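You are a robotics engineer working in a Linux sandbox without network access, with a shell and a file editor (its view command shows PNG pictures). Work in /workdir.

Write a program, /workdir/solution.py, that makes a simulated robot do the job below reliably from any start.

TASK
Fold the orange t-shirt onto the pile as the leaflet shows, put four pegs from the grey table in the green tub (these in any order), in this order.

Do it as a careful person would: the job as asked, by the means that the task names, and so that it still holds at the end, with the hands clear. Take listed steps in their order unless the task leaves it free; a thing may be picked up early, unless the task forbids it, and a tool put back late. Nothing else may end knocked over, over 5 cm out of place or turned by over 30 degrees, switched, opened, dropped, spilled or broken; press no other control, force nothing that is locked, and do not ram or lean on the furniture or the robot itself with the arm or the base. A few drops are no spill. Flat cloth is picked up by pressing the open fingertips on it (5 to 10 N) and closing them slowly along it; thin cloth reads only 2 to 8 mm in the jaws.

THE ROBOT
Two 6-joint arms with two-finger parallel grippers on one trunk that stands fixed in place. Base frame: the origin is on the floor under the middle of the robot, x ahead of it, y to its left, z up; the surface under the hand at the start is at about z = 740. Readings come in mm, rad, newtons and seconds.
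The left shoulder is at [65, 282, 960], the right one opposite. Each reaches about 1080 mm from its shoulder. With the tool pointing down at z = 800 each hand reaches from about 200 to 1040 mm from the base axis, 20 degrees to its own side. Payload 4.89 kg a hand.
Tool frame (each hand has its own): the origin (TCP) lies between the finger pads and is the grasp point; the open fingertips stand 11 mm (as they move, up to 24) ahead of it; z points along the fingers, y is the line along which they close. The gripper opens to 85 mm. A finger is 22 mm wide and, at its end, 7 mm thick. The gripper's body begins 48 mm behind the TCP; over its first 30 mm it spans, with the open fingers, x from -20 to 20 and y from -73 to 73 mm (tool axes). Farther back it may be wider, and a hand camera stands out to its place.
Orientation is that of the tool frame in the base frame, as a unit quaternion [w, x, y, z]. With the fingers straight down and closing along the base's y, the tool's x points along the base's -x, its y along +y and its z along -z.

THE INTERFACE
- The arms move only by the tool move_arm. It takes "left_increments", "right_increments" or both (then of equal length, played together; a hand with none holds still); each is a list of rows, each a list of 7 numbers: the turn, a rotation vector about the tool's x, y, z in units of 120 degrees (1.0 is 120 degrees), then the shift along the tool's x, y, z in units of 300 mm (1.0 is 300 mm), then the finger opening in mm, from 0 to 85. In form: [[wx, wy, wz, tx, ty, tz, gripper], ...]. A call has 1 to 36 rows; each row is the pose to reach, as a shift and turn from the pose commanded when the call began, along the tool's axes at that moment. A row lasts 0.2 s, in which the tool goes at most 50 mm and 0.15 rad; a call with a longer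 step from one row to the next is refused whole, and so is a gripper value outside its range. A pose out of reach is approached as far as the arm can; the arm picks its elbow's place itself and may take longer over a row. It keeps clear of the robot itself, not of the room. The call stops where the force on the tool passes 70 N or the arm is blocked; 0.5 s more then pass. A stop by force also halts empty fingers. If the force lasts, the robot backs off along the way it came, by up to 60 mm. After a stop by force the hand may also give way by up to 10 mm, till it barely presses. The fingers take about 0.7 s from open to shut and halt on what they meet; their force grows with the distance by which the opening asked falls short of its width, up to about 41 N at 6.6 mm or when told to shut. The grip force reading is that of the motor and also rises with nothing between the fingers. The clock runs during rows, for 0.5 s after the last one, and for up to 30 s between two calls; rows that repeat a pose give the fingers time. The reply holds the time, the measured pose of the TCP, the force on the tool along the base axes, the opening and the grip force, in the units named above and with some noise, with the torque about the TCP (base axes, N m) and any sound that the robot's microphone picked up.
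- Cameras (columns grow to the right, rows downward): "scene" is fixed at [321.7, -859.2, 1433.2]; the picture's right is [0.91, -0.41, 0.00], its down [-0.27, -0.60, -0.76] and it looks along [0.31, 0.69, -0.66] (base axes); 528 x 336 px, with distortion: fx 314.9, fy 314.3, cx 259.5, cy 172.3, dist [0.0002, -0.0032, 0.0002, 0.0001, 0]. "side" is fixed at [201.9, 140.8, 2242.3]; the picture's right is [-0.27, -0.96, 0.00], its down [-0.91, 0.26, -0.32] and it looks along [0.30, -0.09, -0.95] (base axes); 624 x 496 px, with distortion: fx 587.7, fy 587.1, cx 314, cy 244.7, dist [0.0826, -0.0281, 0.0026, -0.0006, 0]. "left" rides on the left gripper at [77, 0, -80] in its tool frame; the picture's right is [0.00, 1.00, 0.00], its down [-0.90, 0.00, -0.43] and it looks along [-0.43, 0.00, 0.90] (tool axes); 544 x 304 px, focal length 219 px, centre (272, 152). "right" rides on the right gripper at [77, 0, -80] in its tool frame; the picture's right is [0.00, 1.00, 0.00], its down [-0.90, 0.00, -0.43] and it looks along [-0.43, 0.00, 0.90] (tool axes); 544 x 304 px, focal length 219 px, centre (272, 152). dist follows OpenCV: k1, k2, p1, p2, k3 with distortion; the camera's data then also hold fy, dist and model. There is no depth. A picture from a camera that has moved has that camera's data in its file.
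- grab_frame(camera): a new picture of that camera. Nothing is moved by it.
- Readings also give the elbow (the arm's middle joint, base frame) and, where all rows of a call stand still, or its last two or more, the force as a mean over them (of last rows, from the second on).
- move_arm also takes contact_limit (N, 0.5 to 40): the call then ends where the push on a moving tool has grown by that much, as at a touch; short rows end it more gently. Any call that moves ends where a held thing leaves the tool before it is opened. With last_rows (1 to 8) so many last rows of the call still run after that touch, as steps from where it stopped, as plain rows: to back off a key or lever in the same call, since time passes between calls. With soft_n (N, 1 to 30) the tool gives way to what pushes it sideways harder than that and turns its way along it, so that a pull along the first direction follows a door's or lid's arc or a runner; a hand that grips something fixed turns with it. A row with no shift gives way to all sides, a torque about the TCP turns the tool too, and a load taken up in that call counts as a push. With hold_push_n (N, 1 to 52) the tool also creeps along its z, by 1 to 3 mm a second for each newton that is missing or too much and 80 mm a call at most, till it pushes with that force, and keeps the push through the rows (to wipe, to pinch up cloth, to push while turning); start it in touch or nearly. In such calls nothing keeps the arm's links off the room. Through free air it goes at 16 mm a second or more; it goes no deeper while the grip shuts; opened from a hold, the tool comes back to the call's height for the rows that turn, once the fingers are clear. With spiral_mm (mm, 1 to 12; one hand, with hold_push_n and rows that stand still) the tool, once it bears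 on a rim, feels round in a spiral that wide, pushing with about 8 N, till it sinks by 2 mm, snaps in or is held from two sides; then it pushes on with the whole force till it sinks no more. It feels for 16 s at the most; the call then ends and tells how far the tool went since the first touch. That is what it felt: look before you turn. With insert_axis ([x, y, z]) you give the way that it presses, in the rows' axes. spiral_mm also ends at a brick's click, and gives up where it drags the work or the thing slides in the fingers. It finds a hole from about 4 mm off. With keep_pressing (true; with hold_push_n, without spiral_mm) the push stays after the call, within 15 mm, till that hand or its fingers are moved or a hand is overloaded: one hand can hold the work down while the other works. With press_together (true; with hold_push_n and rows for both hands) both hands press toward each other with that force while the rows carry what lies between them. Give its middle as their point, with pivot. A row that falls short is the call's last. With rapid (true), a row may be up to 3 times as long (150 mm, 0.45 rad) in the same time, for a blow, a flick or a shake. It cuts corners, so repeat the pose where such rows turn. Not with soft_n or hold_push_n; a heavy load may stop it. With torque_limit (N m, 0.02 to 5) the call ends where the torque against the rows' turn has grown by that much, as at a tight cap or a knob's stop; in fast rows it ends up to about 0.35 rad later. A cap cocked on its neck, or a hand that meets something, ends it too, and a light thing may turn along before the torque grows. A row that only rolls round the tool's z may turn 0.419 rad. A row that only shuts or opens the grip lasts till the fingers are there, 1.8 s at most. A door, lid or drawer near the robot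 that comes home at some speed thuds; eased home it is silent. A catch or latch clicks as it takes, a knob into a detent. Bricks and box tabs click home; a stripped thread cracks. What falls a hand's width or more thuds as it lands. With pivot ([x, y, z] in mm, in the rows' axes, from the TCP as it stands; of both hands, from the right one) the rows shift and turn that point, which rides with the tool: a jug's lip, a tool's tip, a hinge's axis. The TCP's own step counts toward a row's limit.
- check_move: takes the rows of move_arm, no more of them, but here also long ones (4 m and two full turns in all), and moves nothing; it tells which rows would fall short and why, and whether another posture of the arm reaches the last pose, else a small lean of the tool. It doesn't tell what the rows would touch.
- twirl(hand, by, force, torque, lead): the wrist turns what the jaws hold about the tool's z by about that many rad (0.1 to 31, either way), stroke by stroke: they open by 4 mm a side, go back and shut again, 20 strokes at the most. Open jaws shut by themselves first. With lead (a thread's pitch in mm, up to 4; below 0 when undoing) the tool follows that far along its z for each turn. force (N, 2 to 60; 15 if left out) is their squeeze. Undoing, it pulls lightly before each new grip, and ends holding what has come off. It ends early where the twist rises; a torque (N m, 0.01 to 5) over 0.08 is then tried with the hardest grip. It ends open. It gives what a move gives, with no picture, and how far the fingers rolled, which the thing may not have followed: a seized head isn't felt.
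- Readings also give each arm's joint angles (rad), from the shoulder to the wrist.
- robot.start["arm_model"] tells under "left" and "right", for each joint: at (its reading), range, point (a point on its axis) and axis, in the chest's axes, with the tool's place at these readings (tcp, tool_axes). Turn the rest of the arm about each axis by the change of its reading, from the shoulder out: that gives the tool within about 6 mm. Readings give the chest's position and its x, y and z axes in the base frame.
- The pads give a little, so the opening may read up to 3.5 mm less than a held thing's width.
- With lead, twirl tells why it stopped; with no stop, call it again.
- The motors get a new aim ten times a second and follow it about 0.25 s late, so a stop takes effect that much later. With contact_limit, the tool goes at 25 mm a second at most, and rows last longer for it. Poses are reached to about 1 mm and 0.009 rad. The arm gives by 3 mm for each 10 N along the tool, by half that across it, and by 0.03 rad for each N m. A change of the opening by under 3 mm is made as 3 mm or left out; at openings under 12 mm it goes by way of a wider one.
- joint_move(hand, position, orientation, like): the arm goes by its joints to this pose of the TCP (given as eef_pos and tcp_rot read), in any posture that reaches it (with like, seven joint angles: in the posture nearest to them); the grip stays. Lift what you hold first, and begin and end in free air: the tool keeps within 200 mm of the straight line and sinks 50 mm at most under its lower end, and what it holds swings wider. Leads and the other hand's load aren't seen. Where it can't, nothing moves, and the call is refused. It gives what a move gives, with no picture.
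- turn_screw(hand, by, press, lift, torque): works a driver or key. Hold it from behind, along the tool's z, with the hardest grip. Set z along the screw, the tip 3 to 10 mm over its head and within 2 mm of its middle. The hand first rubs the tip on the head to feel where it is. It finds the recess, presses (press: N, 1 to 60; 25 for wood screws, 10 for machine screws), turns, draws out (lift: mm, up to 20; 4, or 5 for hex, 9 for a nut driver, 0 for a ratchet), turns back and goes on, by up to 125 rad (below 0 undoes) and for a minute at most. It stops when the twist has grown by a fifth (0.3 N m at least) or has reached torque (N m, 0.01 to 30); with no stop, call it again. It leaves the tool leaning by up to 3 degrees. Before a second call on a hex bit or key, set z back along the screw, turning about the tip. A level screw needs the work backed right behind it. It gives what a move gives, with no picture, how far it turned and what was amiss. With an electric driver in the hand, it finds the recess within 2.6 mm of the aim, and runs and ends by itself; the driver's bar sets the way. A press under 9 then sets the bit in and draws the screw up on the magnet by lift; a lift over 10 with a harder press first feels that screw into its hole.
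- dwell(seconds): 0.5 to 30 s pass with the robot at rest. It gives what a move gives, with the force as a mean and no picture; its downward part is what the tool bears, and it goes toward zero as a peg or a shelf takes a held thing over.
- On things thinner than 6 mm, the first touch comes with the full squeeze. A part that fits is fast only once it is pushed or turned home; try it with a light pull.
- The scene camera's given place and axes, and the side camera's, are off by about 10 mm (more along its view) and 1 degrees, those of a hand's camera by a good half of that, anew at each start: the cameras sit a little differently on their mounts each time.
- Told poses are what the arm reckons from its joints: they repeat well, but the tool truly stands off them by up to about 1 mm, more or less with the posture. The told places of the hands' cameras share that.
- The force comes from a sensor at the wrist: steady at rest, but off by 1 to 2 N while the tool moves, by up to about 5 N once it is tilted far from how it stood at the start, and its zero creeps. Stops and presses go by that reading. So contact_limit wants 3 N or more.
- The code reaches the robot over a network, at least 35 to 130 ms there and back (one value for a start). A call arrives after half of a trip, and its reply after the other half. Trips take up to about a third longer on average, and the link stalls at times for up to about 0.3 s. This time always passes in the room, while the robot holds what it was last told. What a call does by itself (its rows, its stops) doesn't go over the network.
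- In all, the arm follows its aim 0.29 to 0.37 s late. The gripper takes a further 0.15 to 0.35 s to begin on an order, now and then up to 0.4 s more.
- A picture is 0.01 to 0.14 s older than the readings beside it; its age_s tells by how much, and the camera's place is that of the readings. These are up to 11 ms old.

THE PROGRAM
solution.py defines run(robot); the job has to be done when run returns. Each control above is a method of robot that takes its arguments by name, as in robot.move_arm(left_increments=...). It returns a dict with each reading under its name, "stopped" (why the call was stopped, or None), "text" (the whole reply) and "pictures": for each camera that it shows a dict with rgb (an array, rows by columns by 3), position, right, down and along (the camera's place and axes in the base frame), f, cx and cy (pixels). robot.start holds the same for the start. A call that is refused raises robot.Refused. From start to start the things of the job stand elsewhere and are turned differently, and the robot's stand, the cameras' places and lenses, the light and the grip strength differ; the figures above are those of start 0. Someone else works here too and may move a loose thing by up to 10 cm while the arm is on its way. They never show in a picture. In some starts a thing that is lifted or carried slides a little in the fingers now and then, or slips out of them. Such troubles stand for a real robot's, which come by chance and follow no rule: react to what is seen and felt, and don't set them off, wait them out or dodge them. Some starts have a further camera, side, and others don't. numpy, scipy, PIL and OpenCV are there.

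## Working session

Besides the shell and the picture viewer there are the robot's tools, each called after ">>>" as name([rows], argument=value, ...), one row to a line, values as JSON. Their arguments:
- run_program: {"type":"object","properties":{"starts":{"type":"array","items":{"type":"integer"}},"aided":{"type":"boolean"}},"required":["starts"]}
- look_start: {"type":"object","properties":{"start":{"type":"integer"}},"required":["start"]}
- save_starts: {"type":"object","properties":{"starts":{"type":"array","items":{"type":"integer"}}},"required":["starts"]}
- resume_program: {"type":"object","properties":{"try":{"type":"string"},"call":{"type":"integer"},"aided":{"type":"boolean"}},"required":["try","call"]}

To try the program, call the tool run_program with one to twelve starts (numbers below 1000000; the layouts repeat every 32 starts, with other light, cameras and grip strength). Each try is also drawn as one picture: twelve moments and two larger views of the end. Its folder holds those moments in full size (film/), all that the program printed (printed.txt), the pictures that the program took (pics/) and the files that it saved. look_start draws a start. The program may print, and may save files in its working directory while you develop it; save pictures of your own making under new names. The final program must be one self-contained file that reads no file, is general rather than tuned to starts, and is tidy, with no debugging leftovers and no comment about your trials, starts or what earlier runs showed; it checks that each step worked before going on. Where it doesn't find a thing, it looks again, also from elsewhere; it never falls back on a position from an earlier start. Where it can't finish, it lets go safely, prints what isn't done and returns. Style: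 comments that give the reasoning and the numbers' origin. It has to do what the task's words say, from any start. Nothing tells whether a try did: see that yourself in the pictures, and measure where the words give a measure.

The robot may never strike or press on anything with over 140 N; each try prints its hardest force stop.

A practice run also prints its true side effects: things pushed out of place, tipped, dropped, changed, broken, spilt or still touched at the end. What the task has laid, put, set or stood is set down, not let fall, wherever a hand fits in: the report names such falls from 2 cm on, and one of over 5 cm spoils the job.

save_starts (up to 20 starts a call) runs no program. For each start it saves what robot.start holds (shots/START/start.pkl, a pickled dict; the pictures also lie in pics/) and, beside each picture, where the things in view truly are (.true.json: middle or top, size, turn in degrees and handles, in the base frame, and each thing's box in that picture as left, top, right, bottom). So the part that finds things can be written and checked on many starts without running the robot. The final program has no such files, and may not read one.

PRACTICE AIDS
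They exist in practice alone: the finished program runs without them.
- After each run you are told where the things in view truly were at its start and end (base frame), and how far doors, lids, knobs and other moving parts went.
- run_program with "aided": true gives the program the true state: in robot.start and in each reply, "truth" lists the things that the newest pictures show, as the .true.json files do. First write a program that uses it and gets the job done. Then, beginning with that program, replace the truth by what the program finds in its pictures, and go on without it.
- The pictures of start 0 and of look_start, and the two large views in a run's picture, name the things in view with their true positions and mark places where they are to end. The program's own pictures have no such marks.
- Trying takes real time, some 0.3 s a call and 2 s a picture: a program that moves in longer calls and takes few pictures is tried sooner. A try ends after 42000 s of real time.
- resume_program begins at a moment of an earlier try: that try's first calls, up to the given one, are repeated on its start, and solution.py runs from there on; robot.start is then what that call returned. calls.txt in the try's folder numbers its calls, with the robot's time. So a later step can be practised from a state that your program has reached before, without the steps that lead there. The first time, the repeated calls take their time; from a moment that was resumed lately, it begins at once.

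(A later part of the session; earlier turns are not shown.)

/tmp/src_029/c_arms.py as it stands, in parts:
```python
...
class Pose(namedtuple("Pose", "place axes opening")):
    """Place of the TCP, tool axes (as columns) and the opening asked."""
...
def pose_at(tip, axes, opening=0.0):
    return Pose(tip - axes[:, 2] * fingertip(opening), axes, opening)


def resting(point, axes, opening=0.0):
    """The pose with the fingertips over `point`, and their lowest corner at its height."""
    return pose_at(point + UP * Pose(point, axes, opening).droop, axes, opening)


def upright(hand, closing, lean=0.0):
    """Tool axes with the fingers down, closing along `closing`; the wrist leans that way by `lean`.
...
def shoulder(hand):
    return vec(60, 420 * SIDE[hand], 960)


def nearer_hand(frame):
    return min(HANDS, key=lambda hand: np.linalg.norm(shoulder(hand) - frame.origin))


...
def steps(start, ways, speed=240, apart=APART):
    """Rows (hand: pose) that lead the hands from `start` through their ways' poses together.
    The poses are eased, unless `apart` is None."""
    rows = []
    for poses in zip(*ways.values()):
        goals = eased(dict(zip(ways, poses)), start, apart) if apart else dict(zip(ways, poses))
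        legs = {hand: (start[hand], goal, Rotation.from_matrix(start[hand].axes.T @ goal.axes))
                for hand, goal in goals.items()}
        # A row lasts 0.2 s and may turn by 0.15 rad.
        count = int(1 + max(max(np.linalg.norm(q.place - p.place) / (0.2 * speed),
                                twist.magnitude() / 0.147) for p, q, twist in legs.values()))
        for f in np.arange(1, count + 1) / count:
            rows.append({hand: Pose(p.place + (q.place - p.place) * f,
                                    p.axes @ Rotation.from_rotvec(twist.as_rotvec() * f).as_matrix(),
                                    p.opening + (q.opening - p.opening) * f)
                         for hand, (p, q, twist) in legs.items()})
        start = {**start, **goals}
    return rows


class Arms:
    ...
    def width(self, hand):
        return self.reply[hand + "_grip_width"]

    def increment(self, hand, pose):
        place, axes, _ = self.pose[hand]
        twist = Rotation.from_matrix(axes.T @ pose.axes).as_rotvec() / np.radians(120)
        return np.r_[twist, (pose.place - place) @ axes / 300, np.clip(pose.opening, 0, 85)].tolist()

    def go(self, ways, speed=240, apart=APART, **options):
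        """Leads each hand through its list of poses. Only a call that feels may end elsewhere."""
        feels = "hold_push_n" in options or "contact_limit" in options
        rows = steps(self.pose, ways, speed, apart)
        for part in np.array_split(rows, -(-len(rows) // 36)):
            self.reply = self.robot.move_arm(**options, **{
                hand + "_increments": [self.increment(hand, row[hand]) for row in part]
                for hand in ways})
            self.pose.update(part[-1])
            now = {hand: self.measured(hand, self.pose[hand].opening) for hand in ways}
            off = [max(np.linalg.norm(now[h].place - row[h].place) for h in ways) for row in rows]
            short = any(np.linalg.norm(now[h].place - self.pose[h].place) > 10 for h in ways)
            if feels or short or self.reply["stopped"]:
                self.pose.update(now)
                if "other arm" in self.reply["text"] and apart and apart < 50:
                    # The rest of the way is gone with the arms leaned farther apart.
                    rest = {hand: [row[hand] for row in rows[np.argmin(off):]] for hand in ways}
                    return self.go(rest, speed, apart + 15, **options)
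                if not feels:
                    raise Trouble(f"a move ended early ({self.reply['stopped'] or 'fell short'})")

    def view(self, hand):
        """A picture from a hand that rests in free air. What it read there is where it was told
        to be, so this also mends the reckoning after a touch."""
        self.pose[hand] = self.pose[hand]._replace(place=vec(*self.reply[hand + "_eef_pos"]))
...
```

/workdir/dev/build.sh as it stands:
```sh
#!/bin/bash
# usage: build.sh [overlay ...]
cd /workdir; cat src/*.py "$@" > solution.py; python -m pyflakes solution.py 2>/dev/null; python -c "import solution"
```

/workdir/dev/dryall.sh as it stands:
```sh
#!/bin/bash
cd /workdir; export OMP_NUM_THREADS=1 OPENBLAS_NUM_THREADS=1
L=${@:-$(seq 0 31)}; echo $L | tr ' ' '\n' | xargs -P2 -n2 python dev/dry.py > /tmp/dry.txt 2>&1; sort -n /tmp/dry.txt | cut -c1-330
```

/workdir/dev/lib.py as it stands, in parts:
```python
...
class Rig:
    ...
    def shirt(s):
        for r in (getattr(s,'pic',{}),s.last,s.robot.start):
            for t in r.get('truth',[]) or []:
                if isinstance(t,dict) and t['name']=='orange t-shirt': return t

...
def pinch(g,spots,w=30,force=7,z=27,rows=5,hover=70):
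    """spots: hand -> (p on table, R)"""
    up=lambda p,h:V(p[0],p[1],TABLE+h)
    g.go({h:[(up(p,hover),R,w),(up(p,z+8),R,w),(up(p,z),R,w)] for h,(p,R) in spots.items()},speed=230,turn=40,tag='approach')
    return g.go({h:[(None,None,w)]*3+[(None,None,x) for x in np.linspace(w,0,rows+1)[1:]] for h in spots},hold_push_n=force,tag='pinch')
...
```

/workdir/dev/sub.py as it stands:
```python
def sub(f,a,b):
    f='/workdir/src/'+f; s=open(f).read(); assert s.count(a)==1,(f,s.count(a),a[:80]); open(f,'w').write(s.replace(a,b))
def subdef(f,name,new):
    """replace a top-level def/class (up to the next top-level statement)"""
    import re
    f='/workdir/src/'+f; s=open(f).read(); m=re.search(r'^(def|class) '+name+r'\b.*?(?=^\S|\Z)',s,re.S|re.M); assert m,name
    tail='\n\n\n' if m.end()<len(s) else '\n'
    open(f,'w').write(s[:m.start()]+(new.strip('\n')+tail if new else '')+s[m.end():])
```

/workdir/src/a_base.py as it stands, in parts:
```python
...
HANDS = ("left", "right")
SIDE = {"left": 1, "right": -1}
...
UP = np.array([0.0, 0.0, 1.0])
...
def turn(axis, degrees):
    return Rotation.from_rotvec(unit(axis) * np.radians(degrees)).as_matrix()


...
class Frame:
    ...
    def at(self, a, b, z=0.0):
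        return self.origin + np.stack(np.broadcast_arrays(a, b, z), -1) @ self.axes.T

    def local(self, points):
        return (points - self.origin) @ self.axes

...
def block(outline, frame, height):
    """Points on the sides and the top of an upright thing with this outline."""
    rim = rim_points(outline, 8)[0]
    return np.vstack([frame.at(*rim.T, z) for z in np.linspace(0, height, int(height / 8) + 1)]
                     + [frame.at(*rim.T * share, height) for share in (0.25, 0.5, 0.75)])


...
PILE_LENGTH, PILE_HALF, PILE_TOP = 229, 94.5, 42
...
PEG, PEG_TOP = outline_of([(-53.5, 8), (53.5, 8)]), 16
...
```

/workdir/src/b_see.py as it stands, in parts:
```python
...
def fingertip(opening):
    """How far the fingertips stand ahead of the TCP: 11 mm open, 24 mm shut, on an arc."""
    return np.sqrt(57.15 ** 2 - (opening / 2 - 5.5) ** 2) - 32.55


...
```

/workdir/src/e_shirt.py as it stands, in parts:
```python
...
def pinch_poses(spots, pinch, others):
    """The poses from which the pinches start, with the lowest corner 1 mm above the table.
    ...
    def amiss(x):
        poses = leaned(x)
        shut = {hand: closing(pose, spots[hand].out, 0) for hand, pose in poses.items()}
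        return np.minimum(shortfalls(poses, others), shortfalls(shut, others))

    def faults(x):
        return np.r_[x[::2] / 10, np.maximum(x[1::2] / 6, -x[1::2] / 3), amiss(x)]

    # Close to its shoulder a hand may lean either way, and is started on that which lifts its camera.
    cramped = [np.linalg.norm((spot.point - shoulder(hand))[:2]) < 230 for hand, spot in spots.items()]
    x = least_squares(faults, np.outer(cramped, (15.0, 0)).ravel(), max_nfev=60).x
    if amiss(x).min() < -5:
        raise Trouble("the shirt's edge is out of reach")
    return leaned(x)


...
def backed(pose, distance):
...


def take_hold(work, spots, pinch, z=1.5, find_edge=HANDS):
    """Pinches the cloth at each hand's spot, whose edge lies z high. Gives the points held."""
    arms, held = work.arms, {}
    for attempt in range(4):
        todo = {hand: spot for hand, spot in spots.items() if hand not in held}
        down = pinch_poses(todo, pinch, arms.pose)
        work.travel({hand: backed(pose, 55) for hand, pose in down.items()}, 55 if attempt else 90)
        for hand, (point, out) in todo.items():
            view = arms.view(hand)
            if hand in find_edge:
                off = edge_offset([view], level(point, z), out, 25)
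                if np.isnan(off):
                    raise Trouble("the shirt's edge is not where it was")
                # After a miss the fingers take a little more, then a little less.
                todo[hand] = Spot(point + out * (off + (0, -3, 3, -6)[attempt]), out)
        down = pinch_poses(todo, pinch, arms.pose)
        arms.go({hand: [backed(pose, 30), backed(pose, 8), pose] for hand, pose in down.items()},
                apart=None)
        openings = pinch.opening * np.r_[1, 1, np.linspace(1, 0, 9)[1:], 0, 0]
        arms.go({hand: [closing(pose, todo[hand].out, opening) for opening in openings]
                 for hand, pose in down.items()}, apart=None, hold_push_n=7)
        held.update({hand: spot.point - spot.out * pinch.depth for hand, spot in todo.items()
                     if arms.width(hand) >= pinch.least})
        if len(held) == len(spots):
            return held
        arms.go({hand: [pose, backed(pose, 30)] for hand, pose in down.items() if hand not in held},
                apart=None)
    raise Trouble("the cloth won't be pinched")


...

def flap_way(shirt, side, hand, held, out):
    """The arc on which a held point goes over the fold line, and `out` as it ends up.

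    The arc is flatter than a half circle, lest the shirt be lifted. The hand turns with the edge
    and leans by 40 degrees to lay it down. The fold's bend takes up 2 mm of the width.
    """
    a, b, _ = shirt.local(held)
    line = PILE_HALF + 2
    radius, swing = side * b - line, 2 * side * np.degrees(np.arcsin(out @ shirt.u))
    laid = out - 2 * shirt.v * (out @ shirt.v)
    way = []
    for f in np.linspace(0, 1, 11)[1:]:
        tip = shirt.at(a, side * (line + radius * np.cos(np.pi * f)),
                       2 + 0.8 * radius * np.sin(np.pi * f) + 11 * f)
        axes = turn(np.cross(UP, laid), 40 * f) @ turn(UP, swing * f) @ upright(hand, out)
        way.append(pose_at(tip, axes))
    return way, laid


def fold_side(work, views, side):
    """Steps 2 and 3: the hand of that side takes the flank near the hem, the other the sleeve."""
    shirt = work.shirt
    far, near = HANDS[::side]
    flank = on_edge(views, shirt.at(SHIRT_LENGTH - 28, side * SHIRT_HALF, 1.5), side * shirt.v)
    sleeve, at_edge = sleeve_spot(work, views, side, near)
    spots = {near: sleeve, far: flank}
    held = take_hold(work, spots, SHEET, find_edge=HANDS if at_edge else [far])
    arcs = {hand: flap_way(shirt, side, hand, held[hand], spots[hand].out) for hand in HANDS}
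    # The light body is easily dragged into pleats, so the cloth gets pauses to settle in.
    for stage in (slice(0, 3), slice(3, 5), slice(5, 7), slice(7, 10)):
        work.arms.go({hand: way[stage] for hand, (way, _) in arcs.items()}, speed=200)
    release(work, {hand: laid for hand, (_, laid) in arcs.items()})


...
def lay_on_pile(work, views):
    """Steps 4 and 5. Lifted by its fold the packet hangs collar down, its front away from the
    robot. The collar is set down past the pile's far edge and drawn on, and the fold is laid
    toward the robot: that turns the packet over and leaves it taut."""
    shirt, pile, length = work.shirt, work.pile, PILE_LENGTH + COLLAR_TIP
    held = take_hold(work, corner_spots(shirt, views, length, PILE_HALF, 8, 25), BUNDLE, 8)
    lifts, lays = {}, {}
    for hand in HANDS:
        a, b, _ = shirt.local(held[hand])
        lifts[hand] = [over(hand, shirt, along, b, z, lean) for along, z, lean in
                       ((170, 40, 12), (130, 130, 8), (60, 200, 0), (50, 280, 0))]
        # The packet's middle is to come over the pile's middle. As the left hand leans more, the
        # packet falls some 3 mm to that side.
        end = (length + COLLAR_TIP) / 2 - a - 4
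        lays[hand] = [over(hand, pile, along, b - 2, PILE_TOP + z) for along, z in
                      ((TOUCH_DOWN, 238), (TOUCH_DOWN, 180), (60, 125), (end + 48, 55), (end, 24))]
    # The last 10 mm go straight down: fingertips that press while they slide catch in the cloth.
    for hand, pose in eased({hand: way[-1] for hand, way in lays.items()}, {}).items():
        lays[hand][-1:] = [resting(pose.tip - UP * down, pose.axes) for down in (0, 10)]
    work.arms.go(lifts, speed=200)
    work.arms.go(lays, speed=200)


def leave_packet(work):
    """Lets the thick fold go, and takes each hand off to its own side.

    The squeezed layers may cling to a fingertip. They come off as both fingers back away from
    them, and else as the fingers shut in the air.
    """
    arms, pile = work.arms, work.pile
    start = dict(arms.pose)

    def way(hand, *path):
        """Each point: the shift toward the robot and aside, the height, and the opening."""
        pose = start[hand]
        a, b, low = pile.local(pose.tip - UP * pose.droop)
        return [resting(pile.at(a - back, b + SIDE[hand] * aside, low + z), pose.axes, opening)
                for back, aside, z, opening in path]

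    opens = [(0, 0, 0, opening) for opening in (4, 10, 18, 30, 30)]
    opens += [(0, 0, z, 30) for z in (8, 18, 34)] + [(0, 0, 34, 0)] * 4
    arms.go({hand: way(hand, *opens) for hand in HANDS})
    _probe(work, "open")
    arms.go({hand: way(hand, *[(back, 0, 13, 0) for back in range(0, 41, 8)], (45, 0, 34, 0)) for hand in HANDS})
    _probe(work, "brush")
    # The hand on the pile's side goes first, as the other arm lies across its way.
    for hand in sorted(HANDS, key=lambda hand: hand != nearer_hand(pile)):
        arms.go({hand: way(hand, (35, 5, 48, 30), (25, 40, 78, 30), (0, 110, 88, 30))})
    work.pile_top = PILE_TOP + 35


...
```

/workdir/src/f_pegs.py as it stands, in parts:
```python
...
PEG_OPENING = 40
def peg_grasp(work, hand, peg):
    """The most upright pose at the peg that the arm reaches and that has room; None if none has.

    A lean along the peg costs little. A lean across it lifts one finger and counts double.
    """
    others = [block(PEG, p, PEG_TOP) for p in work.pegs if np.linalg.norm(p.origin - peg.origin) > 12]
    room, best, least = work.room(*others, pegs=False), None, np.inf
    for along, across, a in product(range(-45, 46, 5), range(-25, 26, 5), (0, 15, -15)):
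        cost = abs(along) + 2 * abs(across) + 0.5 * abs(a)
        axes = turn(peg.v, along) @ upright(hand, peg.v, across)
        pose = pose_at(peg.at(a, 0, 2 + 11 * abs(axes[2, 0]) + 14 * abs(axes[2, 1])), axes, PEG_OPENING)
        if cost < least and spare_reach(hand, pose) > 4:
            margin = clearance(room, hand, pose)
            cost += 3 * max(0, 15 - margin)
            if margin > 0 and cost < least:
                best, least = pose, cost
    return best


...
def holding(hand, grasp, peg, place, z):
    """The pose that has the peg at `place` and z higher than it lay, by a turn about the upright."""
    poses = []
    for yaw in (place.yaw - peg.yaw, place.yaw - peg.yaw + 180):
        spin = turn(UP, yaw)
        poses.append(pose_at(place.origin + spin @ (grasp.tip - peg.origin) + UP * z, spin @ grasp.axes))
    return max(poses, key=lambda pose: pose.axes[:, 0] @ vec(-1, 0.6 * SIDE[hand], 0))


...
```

```bash
cd /workdir; python - <<'E'
import sys; sys.path.insert(0,'dev')
from sub import *
subdef('e_shirt.py','flap_way','''
def flap_way(shirt, side, hand, held, out, rise, lean):
    """The arc on which a held point goes over the fold line, and `out` as it ends up.

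    The arc's height is `rise` times its radius. The hand turns with the edge and comes to lean by
    `lean`. It ends 17 mm up, as a fingertip that touched the body would push that into pleats.
    """
    a, b, _ = shirt.local(held)
    # The fold's bend takes up 2 mm of the width.
    line = PILE_HALF + 2
    radius, swing = side * b - line, 2 * side * np.degrees(np.arcsin(out @ shirt.u))
    laid = out - 2 * shirt.v * (out @ shirt.v)
    way = []
    for f in np.linspace(0, 1, 11)[1:]:
        tip = shirt.at(a, side * (line + radius * np.cos(np.pi * f)),
                       2 + rise * radius * np.sin(np.pi * f) + 15 * f)
        axes = turn(np.cross(UP, laid), lean * f) @ turn(UP, swing * f) @ upright(hand, out)
        way.append(pose_at(tip, axes))
    return way, laid
''')
sub('e_shirt.py','''    arcs = {hand: flap_way(shirt, side, hand, held[hand], spots[hand].out) for hand in HANDS}
''','''    # The sleeve's wide arc is flat, lest it lift the shirt. The flank's short flap is stood up.
    arcs = {near: flap_way(shirt, side, near, held[near], sleeve.out, 0.78, 40),
            far: flap_way(shirt, side, far, held[far], flank.out, 1.15, 15)}
''')
subdef('e_shirt.py','leave_packet','''
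def leave_packet(work):
    """Lets the thick fold go with both hands at once, and takes each off to its own side.

    The squeezed layers may cling to a fingertip. They come off as both fingers back away from
    them, and else as the fingers shut in the air, 15 mm above the packet.
    """
    start = dict(work.arms.pose)

    def way(hand, path):
        """Each point: the shift aside, the rise, and the opening."""
        pose = start[hand]
        low = pose.tip - UP * pose.droop
        return [resting(low + work.pile.v * SIDE[hand] * aside + UP * z, pose.axes, opening)
                for aside, z, opening in path]

    path = [(0, 0, opening) for opening in (4, 10, 18, 30, 30)]
    path += [(0, z, 30) for z in (8, 18, 34)] + [(0, 34, 0)] * 4
    work.arms.go({hand: way(hand, path) for hand in HANDS})
    work.pile_top = PILE_TOP + 35
    # The hand on the pile's side goes first, as the other arm lies across its way.
    for hand in sorted(HANDS, key=lambda hand: hand != nearer_hand(work.pile)):
        work.arms.go({hand: way(hand, [(5, 48, 30), (40, 78, 30), (110, 88, 30)])})
''')
sub('e_shirt.py','''        # The packet's middle is to come over the pile's middle. As the left hand leans more, the
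        # packet falls some 3 mm to that side.
''','''        # The packet's middle is to come over the pile's middle; 4 mm more draw it taut.
''')
sub('e_shirt.py','along, b - 2, PILE_TOP','along, b, PILE_TOP')
sub('c_arms.py','''        rows = steps(self.pose, ways, speed, apart)
        for part''','''        carries = any(self.width(hand) > 1.5 and not any(pose.opening for pose in way)
                      for hand, way in ways.items())
        rows = steps(self.pose, ways, speed, apart)
        for part''')
sub('c_arms.py','''                if "other arm" in self.reply["text"] and apart and apart < 50:
                    # The rest of the way is gone with the arms leaned farther apart.
                    rest = {hand: [row[hand] for row in rows[np.argmin(off):]] for hand in ways}
                    return self.go(rest, speed, apart + 15, **options)
''','''                rest = {hand: [row[hand] for row in rows[np.argmin(off):]] for hand in ways}
                if "other arm" in self.reply["text"] and apart and apart < 50:
                    # The rest of the way is gone with the arms leaned farther apart.
                    return self.go(rest, speed, apart + 15, **options)
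                if "left the tool" in self.reply["text"] and not carries:
                    # The robot also stops as it draws back from what both fingers only touched.
                    return self.go(rest, speed, apart, **options)
''')
sub('e_shirt.py','''    arms, held = work.arms, {}
    for attempt in range(4):
        todo = {hand: spot for hand, spot in spots.items() if hand not in held}
''','''    arms, spots, todo = work.arms, dict(spots), dict(spots)
    for retry in range(4):
''')
sub('e_shirt.py','55 if attempt else 90','55 if retry else 90')
sub('e_shirt.py','(0, -3, 3, -6)[attempt]','(0, -3, 3, -6)[retry]')
sub('e_shirt.py','''        held.update({hand: spot.point - spot.out * pinch.depth for hand, spot in todo.items()
                     if arms.width(hand) >= pinch.least})
        if len(held) == len(spots):
            return held
        arms.go({hand: [pose, backed(pose, 30)] for hand, pose in down.items() if hand not in held},
                apart=None)
''','''        spots.update(todo)
        todo = {hand: spot for hand, spot in spots.items() if arms.width(hand) < pinch.least}
        if not todo:
            return {hand: point - out * pinch.depth for hand, (point, out) in spots.items()}
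        down = pinch_poses(todo, pinch, arms.pose)
        arms.go({hand: [pose, backed(pose, 30)] for hand, pose in down.items()}, apart=None)
''')
E
dev/build.sh; awk 'length>100 {print FILENAME": "FNR": "length}' src/*.py; sed -n '/^def take_hold/,/^def outward/p' src/e_shirt.py; timeout 560 dev/dryall.sh 1 2 6 11 12 17 21 23 24 25 26 31
```

```text
src/c_arms.py: 150: 101
src/c_arms.py: 176: 101
src/e_shirt.py: 53: 102
src/e_shirt.py: 54: 103
src/f_pegs.py: 16: 102
src/f_pegs.py: 21: 104
src/f_pegs.py: 61: 101
src/f_pegs.py: 65: 105
def take_hold(work, spots, pinch, z=1.5, find_edge=HANDS):
    """Pinches the cloth at each hand's spot, whose edge lies z high. Gives the points held."""
    arms, spots, todo = work.arms, dict(spots), dict(spots)
    for retry in range(4):
        down = pinch_poses(todo, pinch, arms.pose)
        work.travel({hand: backed(pose, 55) for hand, pose in down.items()}, 55 if retry else 90)
        for hand, (point, out) in todo.items():
            view = arms.view(hand)
            if hand in find_edge:
                off = edge_offset([view], level(point, z), out, 25)
                if np.isnan(off):
                    raise Trouble("the shirt's edge is not where it was")
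                # After a miss the fingers take a little more, then a little less.
                todo[hand] = Spot(point + out * (off + (0, -3, 3, -6)[retry]), out)
        down = pinch_poses(todo, pinch, arms.pose)
        arms.go({hand: [backed(pose, 30), backed(pose, 8), pose] for hand, pose in down.items()},
                apart=None)
        openings = pinch.opening * np.r_[1, 1, np.linspace(1, 0, 9)[1:], 0, 0]
        arms.go({hand: [closing(pose, todo[hand].out, opening) for opening in openings]
                 for hand, pose in down.items()}, apart=None, hold_push_n=7)
        spots.update(todo)
        todo = {hand: spot for hand, spot in spots.items() if arms.width(hand) < pinch.least}
        if not todo:
            return {hand: point - out * pinch.depth for hand, (point, out) in spots.items()}
        down = pinch_poses(todo, pinch, arms.pose)
        arms.go({hand: [pose, backed(pose, 30)] for hand, pose in down.items()}, apart=None)
    raise Trouble("the cloth won't be pinched")


def outward(pose, out):
1 118 {'roll': (17, 'pile_shir.leave_pac')} 0r11/-1 shift0  []
2 118 {} shift0  []
6 118 {'room': (-4, 'attempt.turn_face.spread.release'), 'roll': (21, 'pile_shir.leave_pac')} 0r6/-3 shift-20  []
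11 130 {'room': (2, 'put_in_tu.set_down'), 'roll': (19, 'pile_shir.slide_pil'), 'gap': (3, 'attempt.turn_face.spread.take_hold'), 'pushtilt': -25, 'laylean': -53} 0r46/2 shift1 2l12/2 slid[  0. 131.]/[0. 1.] []
12 118 {'room': (1, 'put_in_tu.set_down')} shift25  []
17 118 {'room': (1, 'attempt.turn_face.spread.release')} shift20  []
21 118 {'room': (0, 'attempt.turn_face.spread.release')} shift-5 1r-2/-3U 3l-7/-3 3r-21/1  []
23 119 {'reach': (-5, 'attempt.fold_hem.take_hold'), 'room': (2, 'attempt.fold_side.take_hold')} shift-20 1r-1/-3U 3r-18/0  []
24 118 {} shift10 1r-10/-3U 3r-25/-0 Pr35  []
25 119 {'room': (-1, 'attempt.turn_face.spread.release')} 0l6/-2 shift0  []
26 129 {'pushtilt': -25, 'laylean': -49} shift-35 Pr10 slid[-130.    0.]/[0. 0.] []
31 129 {'room': (2, 'attempt.turn_face.spread.release'), 'pushtilt': -25, 'laylean': -51} shift0 2l6/-1 slid[-110.    0.]/[0. 0.] []
```

```bash
cd /workdir; python - <<'E'
import sys; sys.path.insert(0,'dev')
from sub import *
sub('c_arms.py','''            rows.append({hand: Pose(p.place + (q.place - p.place) * f,
                                    p.axes @ Rotation.from_rotvec(twist.as_rotvec() * f).as_matrix(),
                                    p.opening + (q.opening - p.opening) * f)
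                         for hand, (p, q, twist) in legs.items()})
''','''            rows.append({})
            for hand, (p, q, twist) in legs.items():
                axes = p.axes @ Rotation.from_rotvec(twist.as_rotvec() * f).as_matrix()
                rows[-1][hand] = Pose(p.place + (q.place - p.place) * f, axes,
                                      p.opening + (q.opening - p.opening) * f)
''')
sub('c_arms.py','''        place, axes, _ = self.pose[hand]
        twist = Rotation.from_matrix(axes.T @ pose.axes).as_rotvec() / np.radians(120)
        return np.r_[twist, (pose.place - place) @ axes / 300, np.clip(pose.opening, 0, 85)].tolist()
''','''        """The row of move_arm for a pose: turns count in 120 degrees, shifts in 300 mm."""
        place, axes, _ = self.pose[hand]
        twist = Rotation.from_matrix(axes.T @ pose.axes).as_rotvec() / np.radians(120)
        shift = (pose.place - place) @ axes / 300
        return np.r_[twist, shift, np.clip(pose.opening, 0, 85)].tolist()
''')
sub('e_shirt.py','''    # Close to its shoulder a hand may lean either way, and is started on that which lifts its camera.
    cramped = [np.linalg.norm((spot.point - shoulder(hand))[:2]) < 230 for hand, spot in spots.items()]
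''','''    # Close to its shoulder a hand may lean either way; it is started on that which lifts its
    # camera. Of the 15 mm that `spare_reach` keeps in hand, 9 may be used up.
    cramped = [np.hypot(*(spot.point - shoulder(hand))[:2]) < 230 for hand, spot in spots.items()]
''')
sub('e_shirt.py','amiss(x).min() < -5','amiss(x).min() < -9')
sub('f_pegs.py','''    others = [block(PEG, p, PEG_TOP) for p in work.pegs if np.linalg.norm(p.origin - peg.origin) > 12]
''','''    others = [block(PEG, other, PEG_TOP) for other in work.pegs if other is not peg]
''')
sub('f_pegs.py','''        pose = pose_at(peg.at(a, 0, 2 + 11 * abs(axes[2, 0]) + 14 * abs(axes[2, 1])), axes, PEG_OPENING)
''','''        # Shut on the peg, the fingertips' lowest corner is 2 mm above the table.
        z = 2 + Pose(peg.origin, axes, PEG_TOP - 2).droop
        pose = pose_at(peg.at(a, 0, z), axes, PEG_OPENING)
''')
sub('f_pegs.py','''        poses.append(pose_at(place.origin + spin @ (grasp.tip - peg.origin) + UP * z, spin @ grasp.axes))
''','''        tip = place.origin + spin @ (grasp.tip - peg.origin) + UP * z
        poses.append(pose_at(tip, spin @ grasp.axes))
''')
sub('f_pegs.py','''    """The pose that has the peg at `place` and z higher than it lay, by a turn about the upright."""
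''','''    """The pose that has the peg at `place` and z higher than it lay. Of the two turns about the
    upright that do so, it takes that with the camera where `upright` has it."""
''')
E
dev/build.sh; awk 'length>100 {print FILENAME": "FNR": "length}' src/*.py; grep -n "peg_grasp\|work.pegs" src/f_pegs.py; timeout 560 dev/dryall.sh 18 24 8 15
```

```text
11:def peg_grasp(work, hand, peg):
16:    others = [block(PEG, other, PEG_TOP) for other in work.pegs if other is not peg]
37:        grasp = peg_grasp(work, hand, peg)
45:        work.pegs = [peg] + [p for p in work.pegs if np.linalg.norm(p.origin - expected) > 12]
48:    grasp = peg_grasp(work, hand, peg)
57:    work.pegs.remove(peg)
110:    work.pegs.append(place)
141:    grasps = {hand: peg_grasp(work, hand, peg) for hand in HANDS}
156:        if count >= 4 and not work.pegs:
161:            while work.pegs:
162:                peg = min(work.pegs, key=lambda p: np.linalg.norm(p.origin - work.tub.origin))
168:    raise Trouble(f"{count} pegs went in and {len(work.pegs)} more are to be seen")
8 127 {} shift-30 Pl22  []
15 127 {} shift65 3r-6/-4 Pl20  []
18 118 {} shift-0 Pr42  []
24 118 {} shift10 1r-10/-3U 3r-25/-0 Pr35  []
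```

```bash
cd /workdir; python - <<'E'
import sys; sys.path.insert(0,'dev')
from sub import *
sub('f_pegs.py','''        work.pegs = [peg] + [p for p in work.pegs if np.linalg.norm(p.origin - expected) > 12]
''','''        work.pegs = [peg] + [other for other in work.pegs
                             if cdist([other.origin], [expected, peg.origin]).min() > 12]
''')
E
dev/build.sh; dev/dryall.sh 0 5; cp solution.py /tmp/sol_034.py; python -c "print([992+k for k in (26,11,31,6,23,21,1,2,15,8,12,27)])"
```

```text
0 118 {} shift35 Pr10  []
5 118 {} shift0  []
[1018, 1003, 1023, 998, 1015, 1013, 993, 994, 1007, 1000, 1004, 1019]
```

>>> run_program(starts=[1018,1003,1023,998,1015,1013,993,994,1007,1000,1004,1019])

```text
start 1018: the program ran to its end; ended at 363 s after 210 calls; force stops 0; side effects: none; picture: runs/034_start1018/film.png
truly, at the start (base frame, mm): orange t-shirt middle [656.0, -31.0, 742.0], its own corners (two of the hem, then the upper outer ends) [[422.0, 131.0, 742.0], [428.0, -201.0, 742.0], [775.0, -281.0, 743.0], [766.0, 223.0, 743.0]], the middle of its top edge [859.0, -28.0, 742.0], 100% lying open; peg middle [523.0, 408.0, 748.0], turned 104.0 degrees; green tub top [864.0, 349.0, 743.0], turned -171.0 degrees; peg middle [916.0, -358.0, 748.0], turned -105.0 degrees; peg middle [593.0, 227.0, 748.0], turned -179.0 degrees; peg middle [981.0, -570.0, 748.0], turned 175.0 degrees; folded t-shirt middle [690.0, -465.0, 771.0], turned -106.0 degrees; folded t-shirt middle [686.0, -472.0, 750.0], turned -109.0 degrees
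truly, at the end (base frame, mm): orange t-shirt middle [679.0, -463.0, 794.0], its own corners (two of the hem, then the upper outer ends) [[767.0, -451.0, 788.0], [749.0, -531.0, 784.0], [735.0, -427.0, 796.0], [698.0, -514.0, 803.0]], the middle of its top edge [799.0, -490.0, 783.0], 29% lying open; peg middle [867.0, 331.0, 752.0], turned -171.0 degrees; green tub top [864.0, 349.0, 743.0], turned -171.0 degrees; peg middle [865.0, 366.0, 752.0], turned -170.0 degrees; peg middle [843.0, 349.0, 768.0], turned 58.0 degrees; peg middle [885.0, 352.0, 768.0], turned -126.0 degrees; leaflet middle [1091.0, -158.0, 873.0], turned -88.0 degrees; green tub middle [864.0, 349.0, 767.0], turned -171.0 degrees
The shirt's edges (near, far, right, left) are off the pile's by [-3.  8.  5. -1.] mm.
The shirt is on the pile and the pegs are in the tub.

start 1003: the program ran to its end; ended at 120 s after 85 calls; force stops 0; side effects: none; picture: runs/034_start1003/film.png
truly, at the start (base frame, mm): orange t-shirt middle [471.0, -229.0, 742.0], its own corners (two of the hem, then the upper outer ends) [[231.0, -75.0, 742.0], [249.0, -408.0, 742.0], [600.0, -474.0, 743.0], [571.0, 30.0, 743.0]], the middle of its top edge [674.0, -217.0, 742.0], 100% lying open; peg middle [885.0, 85.0, 748.0], turned -156.0 degrees; green tub top [447.0, 183.0, 743.0], turned 159.0 degrees; peg middle [314.0, 230.0, 748.0], turned 101.0 degrees; peg middle [761.0, -797.0, 748.0], turned -109.0 degrees; peg middle [642.0, -804.0, 748.0], turned 70.0 degrees; folded t-shirt middle [376.0, -688.0, 771.0], turned -102.0 degrees; green tub middle [447.0, 183.0, 767.0], turned 159.0 degrees; folded t-shirt middle [372.0, -700.0, 750.0], turned -104.0 degrees; leaflet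 middle [831.0, -287.0, 873.0], turned -81.0 degrees
truly, at the end (base frame, mm): orange t-shirt middle [351.0, -213.0, 754.0], its own corners (two of the hem, then the upper outer ends) [[260.0, -177.0, 746.0], [274.0, -255.0, 773.0], [301.0, -203.0, 761.0], [307.0, -236.0, 749.0]], the middle of its top edge [232.0, -223.0, 742.0], 29% lying open; peg middle [885.0, 85.0, 748.0], turned -156.0 degrees; green tub top [447.0, 183.0, 743.0], turned 159.0 degrees; peg middle [314.0, 230.0, 748.0], turned 101.0 degrees; peg middle [761.0, -797.0, 748.0], turned -109.0 degrees; peg middle [642.0, -804.0, 748.0], turned 70.0 degrees; green tub middle [447.0, 183.0, 767.0], turned 159.0 degrees
Looking again, because a move ended early (stopped in row 4 (left hand): the arm was blocked (arm near the robot's body); the commanded pose is now the measured one).
Giving up, because the shirt has not the shape that it should have now.
Not done: not all pegs are in the tub; the shirt does not lie neatly on the pile.

start 1023: the program ran to its end; ended at 338 s after 197 calls; force stops 0; side effects: none; picture: runs/034_start1023/film.png
truly, at the start (base frame, mm): orange t-shirt middle [690.0, -26.0, 742.0], its own corners (two of the hem, then the upper outer ends) [[445.0, 121.0, 742.0], [473.0, -211.0, 742.0], [825.0, -267.0, 743.0], [783.0, 235.0, 743.0]], the middle of its top edge [892.0, -9.0, 742.0], 100% lying open; peg middle [762.0, 415.0, 748.0], turned 65.0 degrees; green tub top [599.0, 471.0, 743.0], turned 87.0 degrees; peg middle [892.0, -349.0, 748.0], turned -83.0 degrees; peg middle [903.0, 498.0, 748.0], turned 20.0 degrees; peg middle [970.0, -456.0, 748.0], turned -55.0 degrees; green tub middle [599.0, 471.0, 767.0], turned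 87.0 degrees; folded t-shirt middle [685.0, -439.0, 771.0], turned -114.0 degrees; folded t-shirt middle [679.0, -441.0, 750.0], turned -116.0 degrees; leaflet middle [1046.0, 61.0, 873.0], turned -96.0 degrees
truly, at the end (base frame, mm): orange t-shirt middle [674.0, -432.0, 793.0], its own corners (two of the hem, then the upper outer ends) [[768.0, -420.0, 783.0], [746.0, -500.0, 789.0], [715.0, -400.0, 797.0], [696.0, -500.0, 800.0]], the middle of its top edge [792.0, -469.0, 783.0], 30% lying open; peg middle [618.0, 471.0, 752.0], turned 88.0 degrees; green tub top [598.0, 471.0, 743.0], turned 87.0 degrees; peg middle [580.0, 473.0, 752.0], turned -93.0 degrees; peg middle [593.0, 448.0, 768.0], turned -42.0 degrees; peg middle [599.0, 491.0, 768.0], turned -47.0 degrees; leaflet middle [1046.0, 61.0, 873.0], turned -96.0 degrees
The shirt's edges (near, far, right, left) are off the pile's by [-3.  5.  0.  1.] mm.
The shirt is on the pile and the pegs are in the tub.

start 998: the program ran to its end; ended at 322 s after 185 calls; force stops 0; side effects: none; picture: runs/034_start998/film.png
truly, at the start (base frame, mm): orange t-shirt middle [464.0, -46.0, 742.0], its own corners (two of the hem, then the upper outer ends) [[225.0, 110.0, 742.0], [240.0, -223.0, 742.0], [590.0, -293.0, 743.0], [567.0, 211.0, 743.0]], the middle of its top edge [667.0, -37.0, 742.0], 100% lying open; peg middle [654.0, 418.0, 748.0], turned 80.0 degrees; green tub top [398.0, 266.0, 743.0], turned -28.0 degrees; peg middle [937.0, -401.0, 748.0], turned -169.0 degrees; peg middle [938.0, 291.0, 748.0], turned -10.0 degrees; peg middle [795.0, -419.0, 748.0], turned -122.0 degrees; green tub middle [398.0, 266.0, 767.0], turned -28.0 degrees; folded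 t-shirt middle [418.0, -466.0, 771.0], turned -82.0 degrees; leaflet middle [809.0, -69.0, 873.0], turned -89.0 degrees; folded t-shirt middle [420.0, -469.0, 750.0], turned -84.0 degrees
truly, at the end (base frame, mm): orange t-shirt middle [405.0, -466.0, 794.0], its own corners (two of the hem, then the upper outer ends) [[480.0, -406.0, 791.0], [505.0, -513.0, 785.0], [455.0, -423.0, 790.0], [456.0, -459.0, 809.0]], the middle of its top edge [524.0, -455.0, 783.0], 30% lying open; peg middle [387.0, 249.0, 752.0], turned 152.0 degrees; green tub top [398.0, 265.0, 743.0], turned -28.0 degrees; peg middle [403.0, 280.0, 752.0], turned -28.0 degrees; peg middle [382.0, 276.0, 768.0], turned -157.0 degrees; peg middle [417.0, 253.0, 768.0], turned -162.0 degrees; leaflet middle [809.0, -69.0, 873.0], turned -89.0 degrees
The shirt's edges (near, far, right, left) are off the pile's by [ 7. -1.  9.  6.] mm.
The shirt is on the pile and the pegs are in the tub.

start 1015: the program ran to its end; ended at 317 s after 185 calls; force stops 0; side effects: none; picture: runs/034_start1015/film.png
truly, at the start (base frame, mm): orange t-shirt middle [721.0, 70.0, 742.0], its own corners (two of the hem, then the upper outer ends) [[481.0, 224.0, 742.0], [499.0, -108.0, 742.0], [849.0, -176.0, 743.0], [823.0, 328.0, 743.0]], the middle of its top edge [924.0, 81.0, 742.0], 100% lying open; peg middle [611.0, -505.0, 748.0], turned 95.0 degrees; green tub top [646.0, 367.0, 743.0], turned -180.0 degrees; peg middle [906.0, 432.0, 748.0], turned -71.0 degrees; peg middle [947.0, -468.0, 748.0], turned -116.0 degrees; peg middle [734.0, 639.0, 748.0], turned 8.0 degrees; green tub middle [646.0, 367.0, 767.0], turned -180.0 degrees; folded t-shirt middle [647.0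, -308.0, 771.0], turned -85.0 degrees; folded t-shirt middle [649.0, -314.0, 750.0], turned -88.0 degrees
truly, at the end (base frame, mm): orange t-shirt middle [630.0, -308.0, 794.0], its own corners (two of the hem, then the upper outer ends) [[713.0, -255.0, 785.0], [725.0, -374.0, 786.0], [680.0, -259.0, 800.0], [670.0, -359.0, 798.0]], the middle of its top edge [750.0, -281.0, 783.0], 30% lying open; peg middle [643.0, 347.0, 752.0], turned -1.0 degrees; green tub top [646.0, 367.0, 743.0], turned -180.0 degrees; peg middle [647.0, 382.0, 752.0], turned 1.0 degrees; peg middle [622.0, 365.0, 768.0], turned -128.0 degrees; peg middle [666.0, 363.0, 768.0], turned 46.0 degrees; leaflet middle [1082.0, 105.0, 873.0], turned -84.0 degrees
The shirt's edges (near, far, right, left) are off the pile's by [4. 0. 9. 6.] mm.
The shirt is on the pile and the pegs are in the tub.

start 1013: the program ran to its end; ended at 316 s after 184 calls; force stops 0; side effects: none; picture: runs/034_start1013/film.png
truly, at the start (base frame, mm): orange t-shirt middle [736.0, 44.0, 742.0], its own corners (two of the hem, then the upper outer ends) [[498.0, 200.0, 742.0], [512.0, -132.0, 742.0], [862.0, -203.0, 743.0], [840.0, 301.0, 743.0]], the middle of its top edge [939.0, 53.0, 742.0], 100% lying open; peg middle [842.0, 459.0, 748.0], turned 52.0 degrees; green tub top [618.0, 379.0, 743.0], turned 67.0 degrees; peg middle [927.0, -435.0, 748.0], turned 101.0 degrees; peg middle [825.0, -461.0, 748.0], turned -83.0 degrees; peg middle [945.0, 382.0, 748.0], turned -87.0 degrees; green tub middle [618.0, 379.0, 767.0], turned 67.0 degrees; folded t-shirt middle [616.0, -357.0, 771.0], turned -86.0 degrees; folded t-shirt middle [618.0, -363.0, 750.0], turned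 -88.0 degrees
truly, at the end (base frame, mm): orange t-shirt middle [601.0, -359.0, 794.0], its own corners (two of the hem, then the upper outer ends) [[683.0, -311.0, 786.0], [679.0, -400.0, 790.0], [648.0, -306.0, 800.0], [638.0, -408.0, 803.0]], the middle of its top edge [720.0, -340.0, 783.0], 30% lying open; peg middle [634.0, 374.0, 752.0], turned -112.0 degrees; green tub top [616.0, 379.0, 743.0], turned 67.0 degrees; peg middle [600.0, 387.0, 752.0], turned -113.0 degrees; peg middle [605.0, 359.0, 768.0], turned -59.0 degrees; peg middle [624.0, 395.0, 768.0], turned 112.0 degrees; leaflet middle [1087.0, 60.0, 873.0], turned -97.0 degrees
The shirt's edges (near, far, right, left) are off the pile's by [4. 0. 3. 2.] mm.
The shirt is on the pile and the pegs are in the tub.

start 993: the program ran to its end; ended at 308 s after 188 calls; force stops 0; side effects: none; picture: runs/034_start993/film.png
truly, at the start (base frame, mm): orange t-shirt middle [521.0, -130.0, 742.0], its own corners (two of the hem, then the upper outer ends) [[281.0, 24.0, 742.0], [299.0, -308.0, 742.0], [649.0, -376.0, 743.0], [623.0, 128.0, 743.0]], the middle of its top edge [724.0, -119.0, 742.0], 100% lying open; peg middle [504.0, 470.0, 748.0], turned -23.0 degrees; green tub top [462.0, 285.0, 743.0], turned 52.0 degrees; peg middle [759.0, 191.0, 748.0], turned 170.0 degrees; peg middle [944.0, -542.0, 748.0], turned -14.0 degrees; peg middle [705.0, -484.0, 748.0], turned -162.0 degrees; green tub middle [462.0, 285.0, 767.0], turned 52.0 degrees; leaflet middle [890.0, -141.0, 873.0], turned -97.0 degrees; folded t-shirt middle [422.0, -547.0, 771.0], turned -81.0 degrees; folded t-shirt middle [424.0, -549.0, 750.0], turned -84.0 degrees
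truly, at the end (base frame, mm): orange t-shirt middle [410.0, -546.0, 792.0], its own corners (two of the hem, then the upper outer ends) [[485.0, -467.0, 785.0], [513.0, -610.0, 786.0], [449.0, -494.0, 792.0], [458.0, -583.0, 795.0]], the middle of its top edge [529.0, -520.0, 783.0], 31% lying open; peg middle [473.0, 272.0, 752.0], turned 51.0 degrees; green tub top [461.0, 286.0, 743.0], turned 52.0 degrees; peg middle [448.0, 298.0, 752.0], turned -128.0 degrees; peg middle [445.0, 271.0, 768.0], turned 102.0 degrees; peg middle [474.0, 304.0, 768.0], turned -83.0 degrees; leaflet middle [890.0, -141.0, 873.0], turned -97.0 degrees
The shirt's edges (near, far, right, left) are off the pile's by [ 3.  4. 10.  9.] mm.
The shirt is on the pile and the pegs are in the tub.

start 994: the program ran to its end; ended at 300 s after 184 calls; force stops 0; side effects: none; picture: runs/034_start994/film.png
truly, at the start (base frame, mm): orange t-shirt middle [513.0, -2.0, 742.0], its own corners (two of the hem, then the upper outer ends) [[281.0, 164.0, 742.0], [282.0, -169.0, 742.0], [628.0, -254.0, 743.0], [627.0, 250.0, 743.0]], the middle of its top edge [716.0, -2.0, 742.0], 100% lying open; peg middle [659.0, -370.0, 748.0], turned 27.0 degrees; green tub top [461.0, 428.0, 743.0], turned 17.0 degrees; peg middle [754.0, 523.0, 748.0], turned 157.0 degrees; peg middle [942.0, 390.0, 748.0], turned 10.0 degrees; peg middle [663.0, -514.0, 748.0], turned 87.0 degrees; green tub middle [461.0, 428.0, 767.0], turned 17.0 degrees; leaflet middle [891.0, -62.0, 873.0], turned -82.0 degrees; folded t-shirt middle [420.0, -458.0, 771.0], turned -99.0 degrees; folded t-shirt middle [417.0, -472.0, 750.0], turned -102.0 degrees
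truly, at the end (base frame, mm): orange t-shirt middle [405.0, -455.0, 793.0], its own corners (two of the hem, then the upper outer ends) [[498.0, -421.0, 785.0], [487.0, -532.0, 785.0], [449.0, -423.0, 795.0], [430.0, -503.0, 798.0]], the middle of its top edge [524.0, -473.0, 783.0], 30% lying open; peg middle [466.0, 411.0, 752.0], turned -162.0 degrees; green tub top [461.0, 428.0, 743.0], turned 17.0 degrees; peg middle [455.0, 444.0, 752.0], turned 18.0 degrees; peg middle [441.0, 425.0, 768.0], turned -111.0 degrees; peg middle [483.0, 435.0, 768.0], turned 62.0 degrees; leaflet middle [891.0, -62.0, 873.0], turned -82.0 degrees
The shirt's edges (near, far, right, left) are off the pile's by [ 5. -1.  6.  3.] mm.
The shirt is on the pile and the pegs are in the tub.

start 1007: the program ran to its end; ended at 331 s after 194 calls; force stops 0; side effects: none; picture: runs/034_start1007/film.png
truly, at the start (base frame, mm): orange t-shirt middle [687.0, -8.0, 742.0], its own corners (two of the hem, then the upper outer ends) [[454.0, 156.0, 742.0], [458.0, -177.0, 742.0], [804.0, -259.0, 743.0], [799.0, 246.0, 743.0]], the middle of its top edge [890.0, -6.0, 742.0], 100% lying open; peg middle [922.0, -498.0, 748.0], turned 34.0 degrees; green tub top [506.0, 473.0, 743.0], turned -96.0 degrees; peg middle [820.0, -415.0, 748.0], turned -21.0 degrees; peg middle [895.0, 439.0, 748.0], turned 16.0 degrees; peg middle [1021.0, 286.0, 748.0], turned -158.0 degrees; folded t-shirt middle [553.0, -340.0, 771.0], turned -88.0 degrees; folded t-shirt middle [553.0, -348.0, 750.0], turned -91.0 degrees; green tub middle [506.0, 473.0, 767.0], turned -96.0 degrees
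truly, at the end (base frame, mm): orange t-shirt middle [542.0, -340.0, 793.0], its own corners (two of the hem, then the upper outer ends) [[631.0, -276.0, 785.0], [632.0, -398.0, 785.0], [583.0, -300.0, 788.0], [586.0, -377.0, 798.0]], the middle of its top edge [661.0, -330.0, 783.0], 31% lying open; peg middle [527.0, 474.0, 752.0], turned -93.0 degrees; green tub top [506.0, 473.0, 743.0], turned -96.0 degrees; peg middle [491.0, 473.0, 752.0], turned 84.0 degrees; peg middle [500.0, 451.0, 768.0], turned -43.0 degrees; peg middle [509.0, 492.0, 768.0], turned -50.0 degrees; leaflet middle [1075.0, -3.0, 873.0], turned -79.0 degrees
The shirt's edges (near, far, right, left) are off the pile's by [ 0.  2. 10.  8.] mm.
The shirt is on the pile and the pegs are in the tub.

start 1000: the program ran to its end; ended at 340 s after 194 calls; force stops 0; side effects: none; picture: runs/034_start1000/film.png
truly, at the start (base frame, mm): orange t-shirt middle [604.0, -5.0, 742.0], its own corners (two of the hem, then the upper outer ends) [[364.0, 150.0, 742.0], [381.0, -183.0, 742.0], [731.0, -251.0, 743.0], [706.0, 253.0, 743.0]], the middle of its top edge [807.0, 5.0, 742.0], 100% lying open; peg middle [932.0, -349.0, 748.0], turned -156.0 degrees; green tub top [497.0, 339.0, 743.0], turned -161.0 degrees; peg middle [1030.0, 251.0, 748.0], turned -153.0 degrees; peg middle [833.0, -508.0, 748.0], turned -121.0 degrees; peg middle [806.0, 350.0, 748.0], turned -86.0 degrees; folded t-shirt middle [536.0, -444.0, 771.0], turned -98.0 degrees; folded t-shirt middle [533.0, -458.0, 750.0], turned -101.0 degrees; green tub middle [497.0, 339.0, 767.0], turned -161.0 degrees
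truly, at the end (base frame, mm): orange t-shirt middle [521.0, -442.0, 793.0], its own corners (two of the hem, then the upper outer ends) [[608.0, -387.0, 784.0], [601.0, -515.0, 786.0], [561.0, -415.0, 796.0], [557.0, -500.0, 798.0]], the middle of its top edge [643.0, -456.0, 783.0], 31% lying open; peg middle [502.0, 320.0, 752.0], turned 18.0 degrees; green tub top [497.0, 339.0, 743.0], turned -161.0 degrees; peg middle [492.0, 353.0, 752.0], turned -161.0 degrees; peg middle [474.0, 333.0, 768.0], turned 72.0 degrees; peg middle [517.0, 346.0, 768.0], turned -117.0 degrees; leaflet middle [1039.0, -25.0, 873.0], turned -97.0 degrees
The shirt's edges (near, far, right, left) are off the pile's by [3. 2. 8. 8.] mm.
The shirt is on the pile and the pegs are in the tub.

start 1004: the program ran to its end; ended at 307 s after 184 calls; force stops 0; side effects: none; picture: runs/034_start1004/film.png
truly, at the start (base frame, mm): orange t-shirt middle [621.0, 20.0, 742.0], its own corners (two of the hem, then the upper outer ends) [[381.0, 174.0, 742.0], [399.0, -158.0, 742.0], [749.0, -226.0, 743.0], [723.0, 278.0, 743.0]], the middle of its top edge [824.0, 31.0, 742.0], 100% lying open; peg middle [867.0, -420.0, 748.0], turned 16.0 degrees; green tub top [806.0, 389.0, 743.0], turned 145.0 degrees; peg middle [781.0, -269.0, 748.0], turned 174.0 degrees; peg middle [925.0, 100.0, 748.0], turned -99.0 degrees; peg middle [588.0, 579.0, 748.0], turned -131.0 degrees; folded t-shirt middle [553.0, -353.0, 771.0], turned -87.0 degrees; folded t-shirt middle [555.0, -359.0, 750.0], turned -89.0 degrees; green tub middle [806.0, 389.0, 767.0], turned 145.0 degrees
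truly, at the end (base frame, mm): orange t-shirt middle [539.0, -355.0, 793.0], its own corners (two of the hem, then the upper outer ends) [[623.0, -288.0, 785.0], [630.0, -405.0, 786.0], [575.0, -296.0, 796.0], [580.0, -408.0, 799.0]], the middle of its top edge [662.0, -346.0, 783.0], 30% lying open; peg middle [818.0, 409.0, 752.0], turned 145.0 degrees; green tub top [806.0, 388.0, 743.0], turned 145.0 degrees; peg middle [800.0, 374.0, 752.0], turned -34.0 degrees; peg middle [823.0, 374.0, 768.0], turned -164.0 degrees; peg middle [788.0, 398.0, 768.0], turned 12.0 degrees; leaflet middle [1069.0, 66.0, 873.0], turned -90.0 degrees
The shirt's edges (near, far, right, left) are off the pile's by [-1.  3.  6.  4.] mm.
The shirt is on the pile and the pegs are in the tub.

start 1019: the program ran to its end; ended at 331 s after 184 calls; force stops 0; side effects: none; picture: runs/034_start1019/film.png
truly, at the start (base frame, mm): orange t-shirt middle [622.0, 47.0, 742.0], its own corners (two of the hem, then the upper outer ends) [[382.0, 201.0, 742.0], [400.0, -132.0, 742.0], [748.0, -197.0, 742.0], [723.0, 305.0, 743.0]], the middle of its top edge [825.0, 58.0, 742.0], 100% lying open; peg middle [808.0, -446.0, 748.0], turned 41.0 degrees; green tub top [548.0, 533.0, 743.0], turned -124.0 degrees; peg middle [570.0, -537.0, 748.0], turned 50.0 degrees; peg middle [889.0, 422.0, 748.0], turned 99.0 degrees; peg middle [919.0, 226.0, 748.0], turned -98.0 degrees; folded t-shirt middle [517.0, -350.0, 771.0], turned -77.0 degrees; folded t-shirt middle [520.0, -352.0, 750.0], turned -80.0 degrees; green tub middle [548.0, 533.0, 767.0], turned -124.0 degrees; leaflet middle [1020.0, -75.0, 873.0], turned -101.0 degrees
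truly, at the end (base frame, mm): orange t-shirt middle [505.0, -348.0, 793.0], its own corners (two of the hem, then the upper outer ends) [[576.0, -279.0, 786.0], [602.0, -381.0, 786.0], [534.0, -279.0, 796.0], [547.0, -383.0, 800.0]], the middle of its top edge [627.0, -322.0, 783.0], 30% lying open; peg middle [564.0, 523.0, 752.0], turned -124.0 degrees; peg middle [533.0, 540.0, 752.0], turned 55.0 degrees; peg middle [535.0, 514.0, 768.0], turned -74.0 degrees; peg middle [561.0, 549.0, 768.0], turned -79.0 degrees; leaflet middle [1020.0, -75.0, 873.0], turned -101.0 degrees
The shirt's edges (near, far, right, left) are off the pile's by [1. 6. 2. 8.] mm.
The shirt is on the pile and the pegs are in the tub.
```

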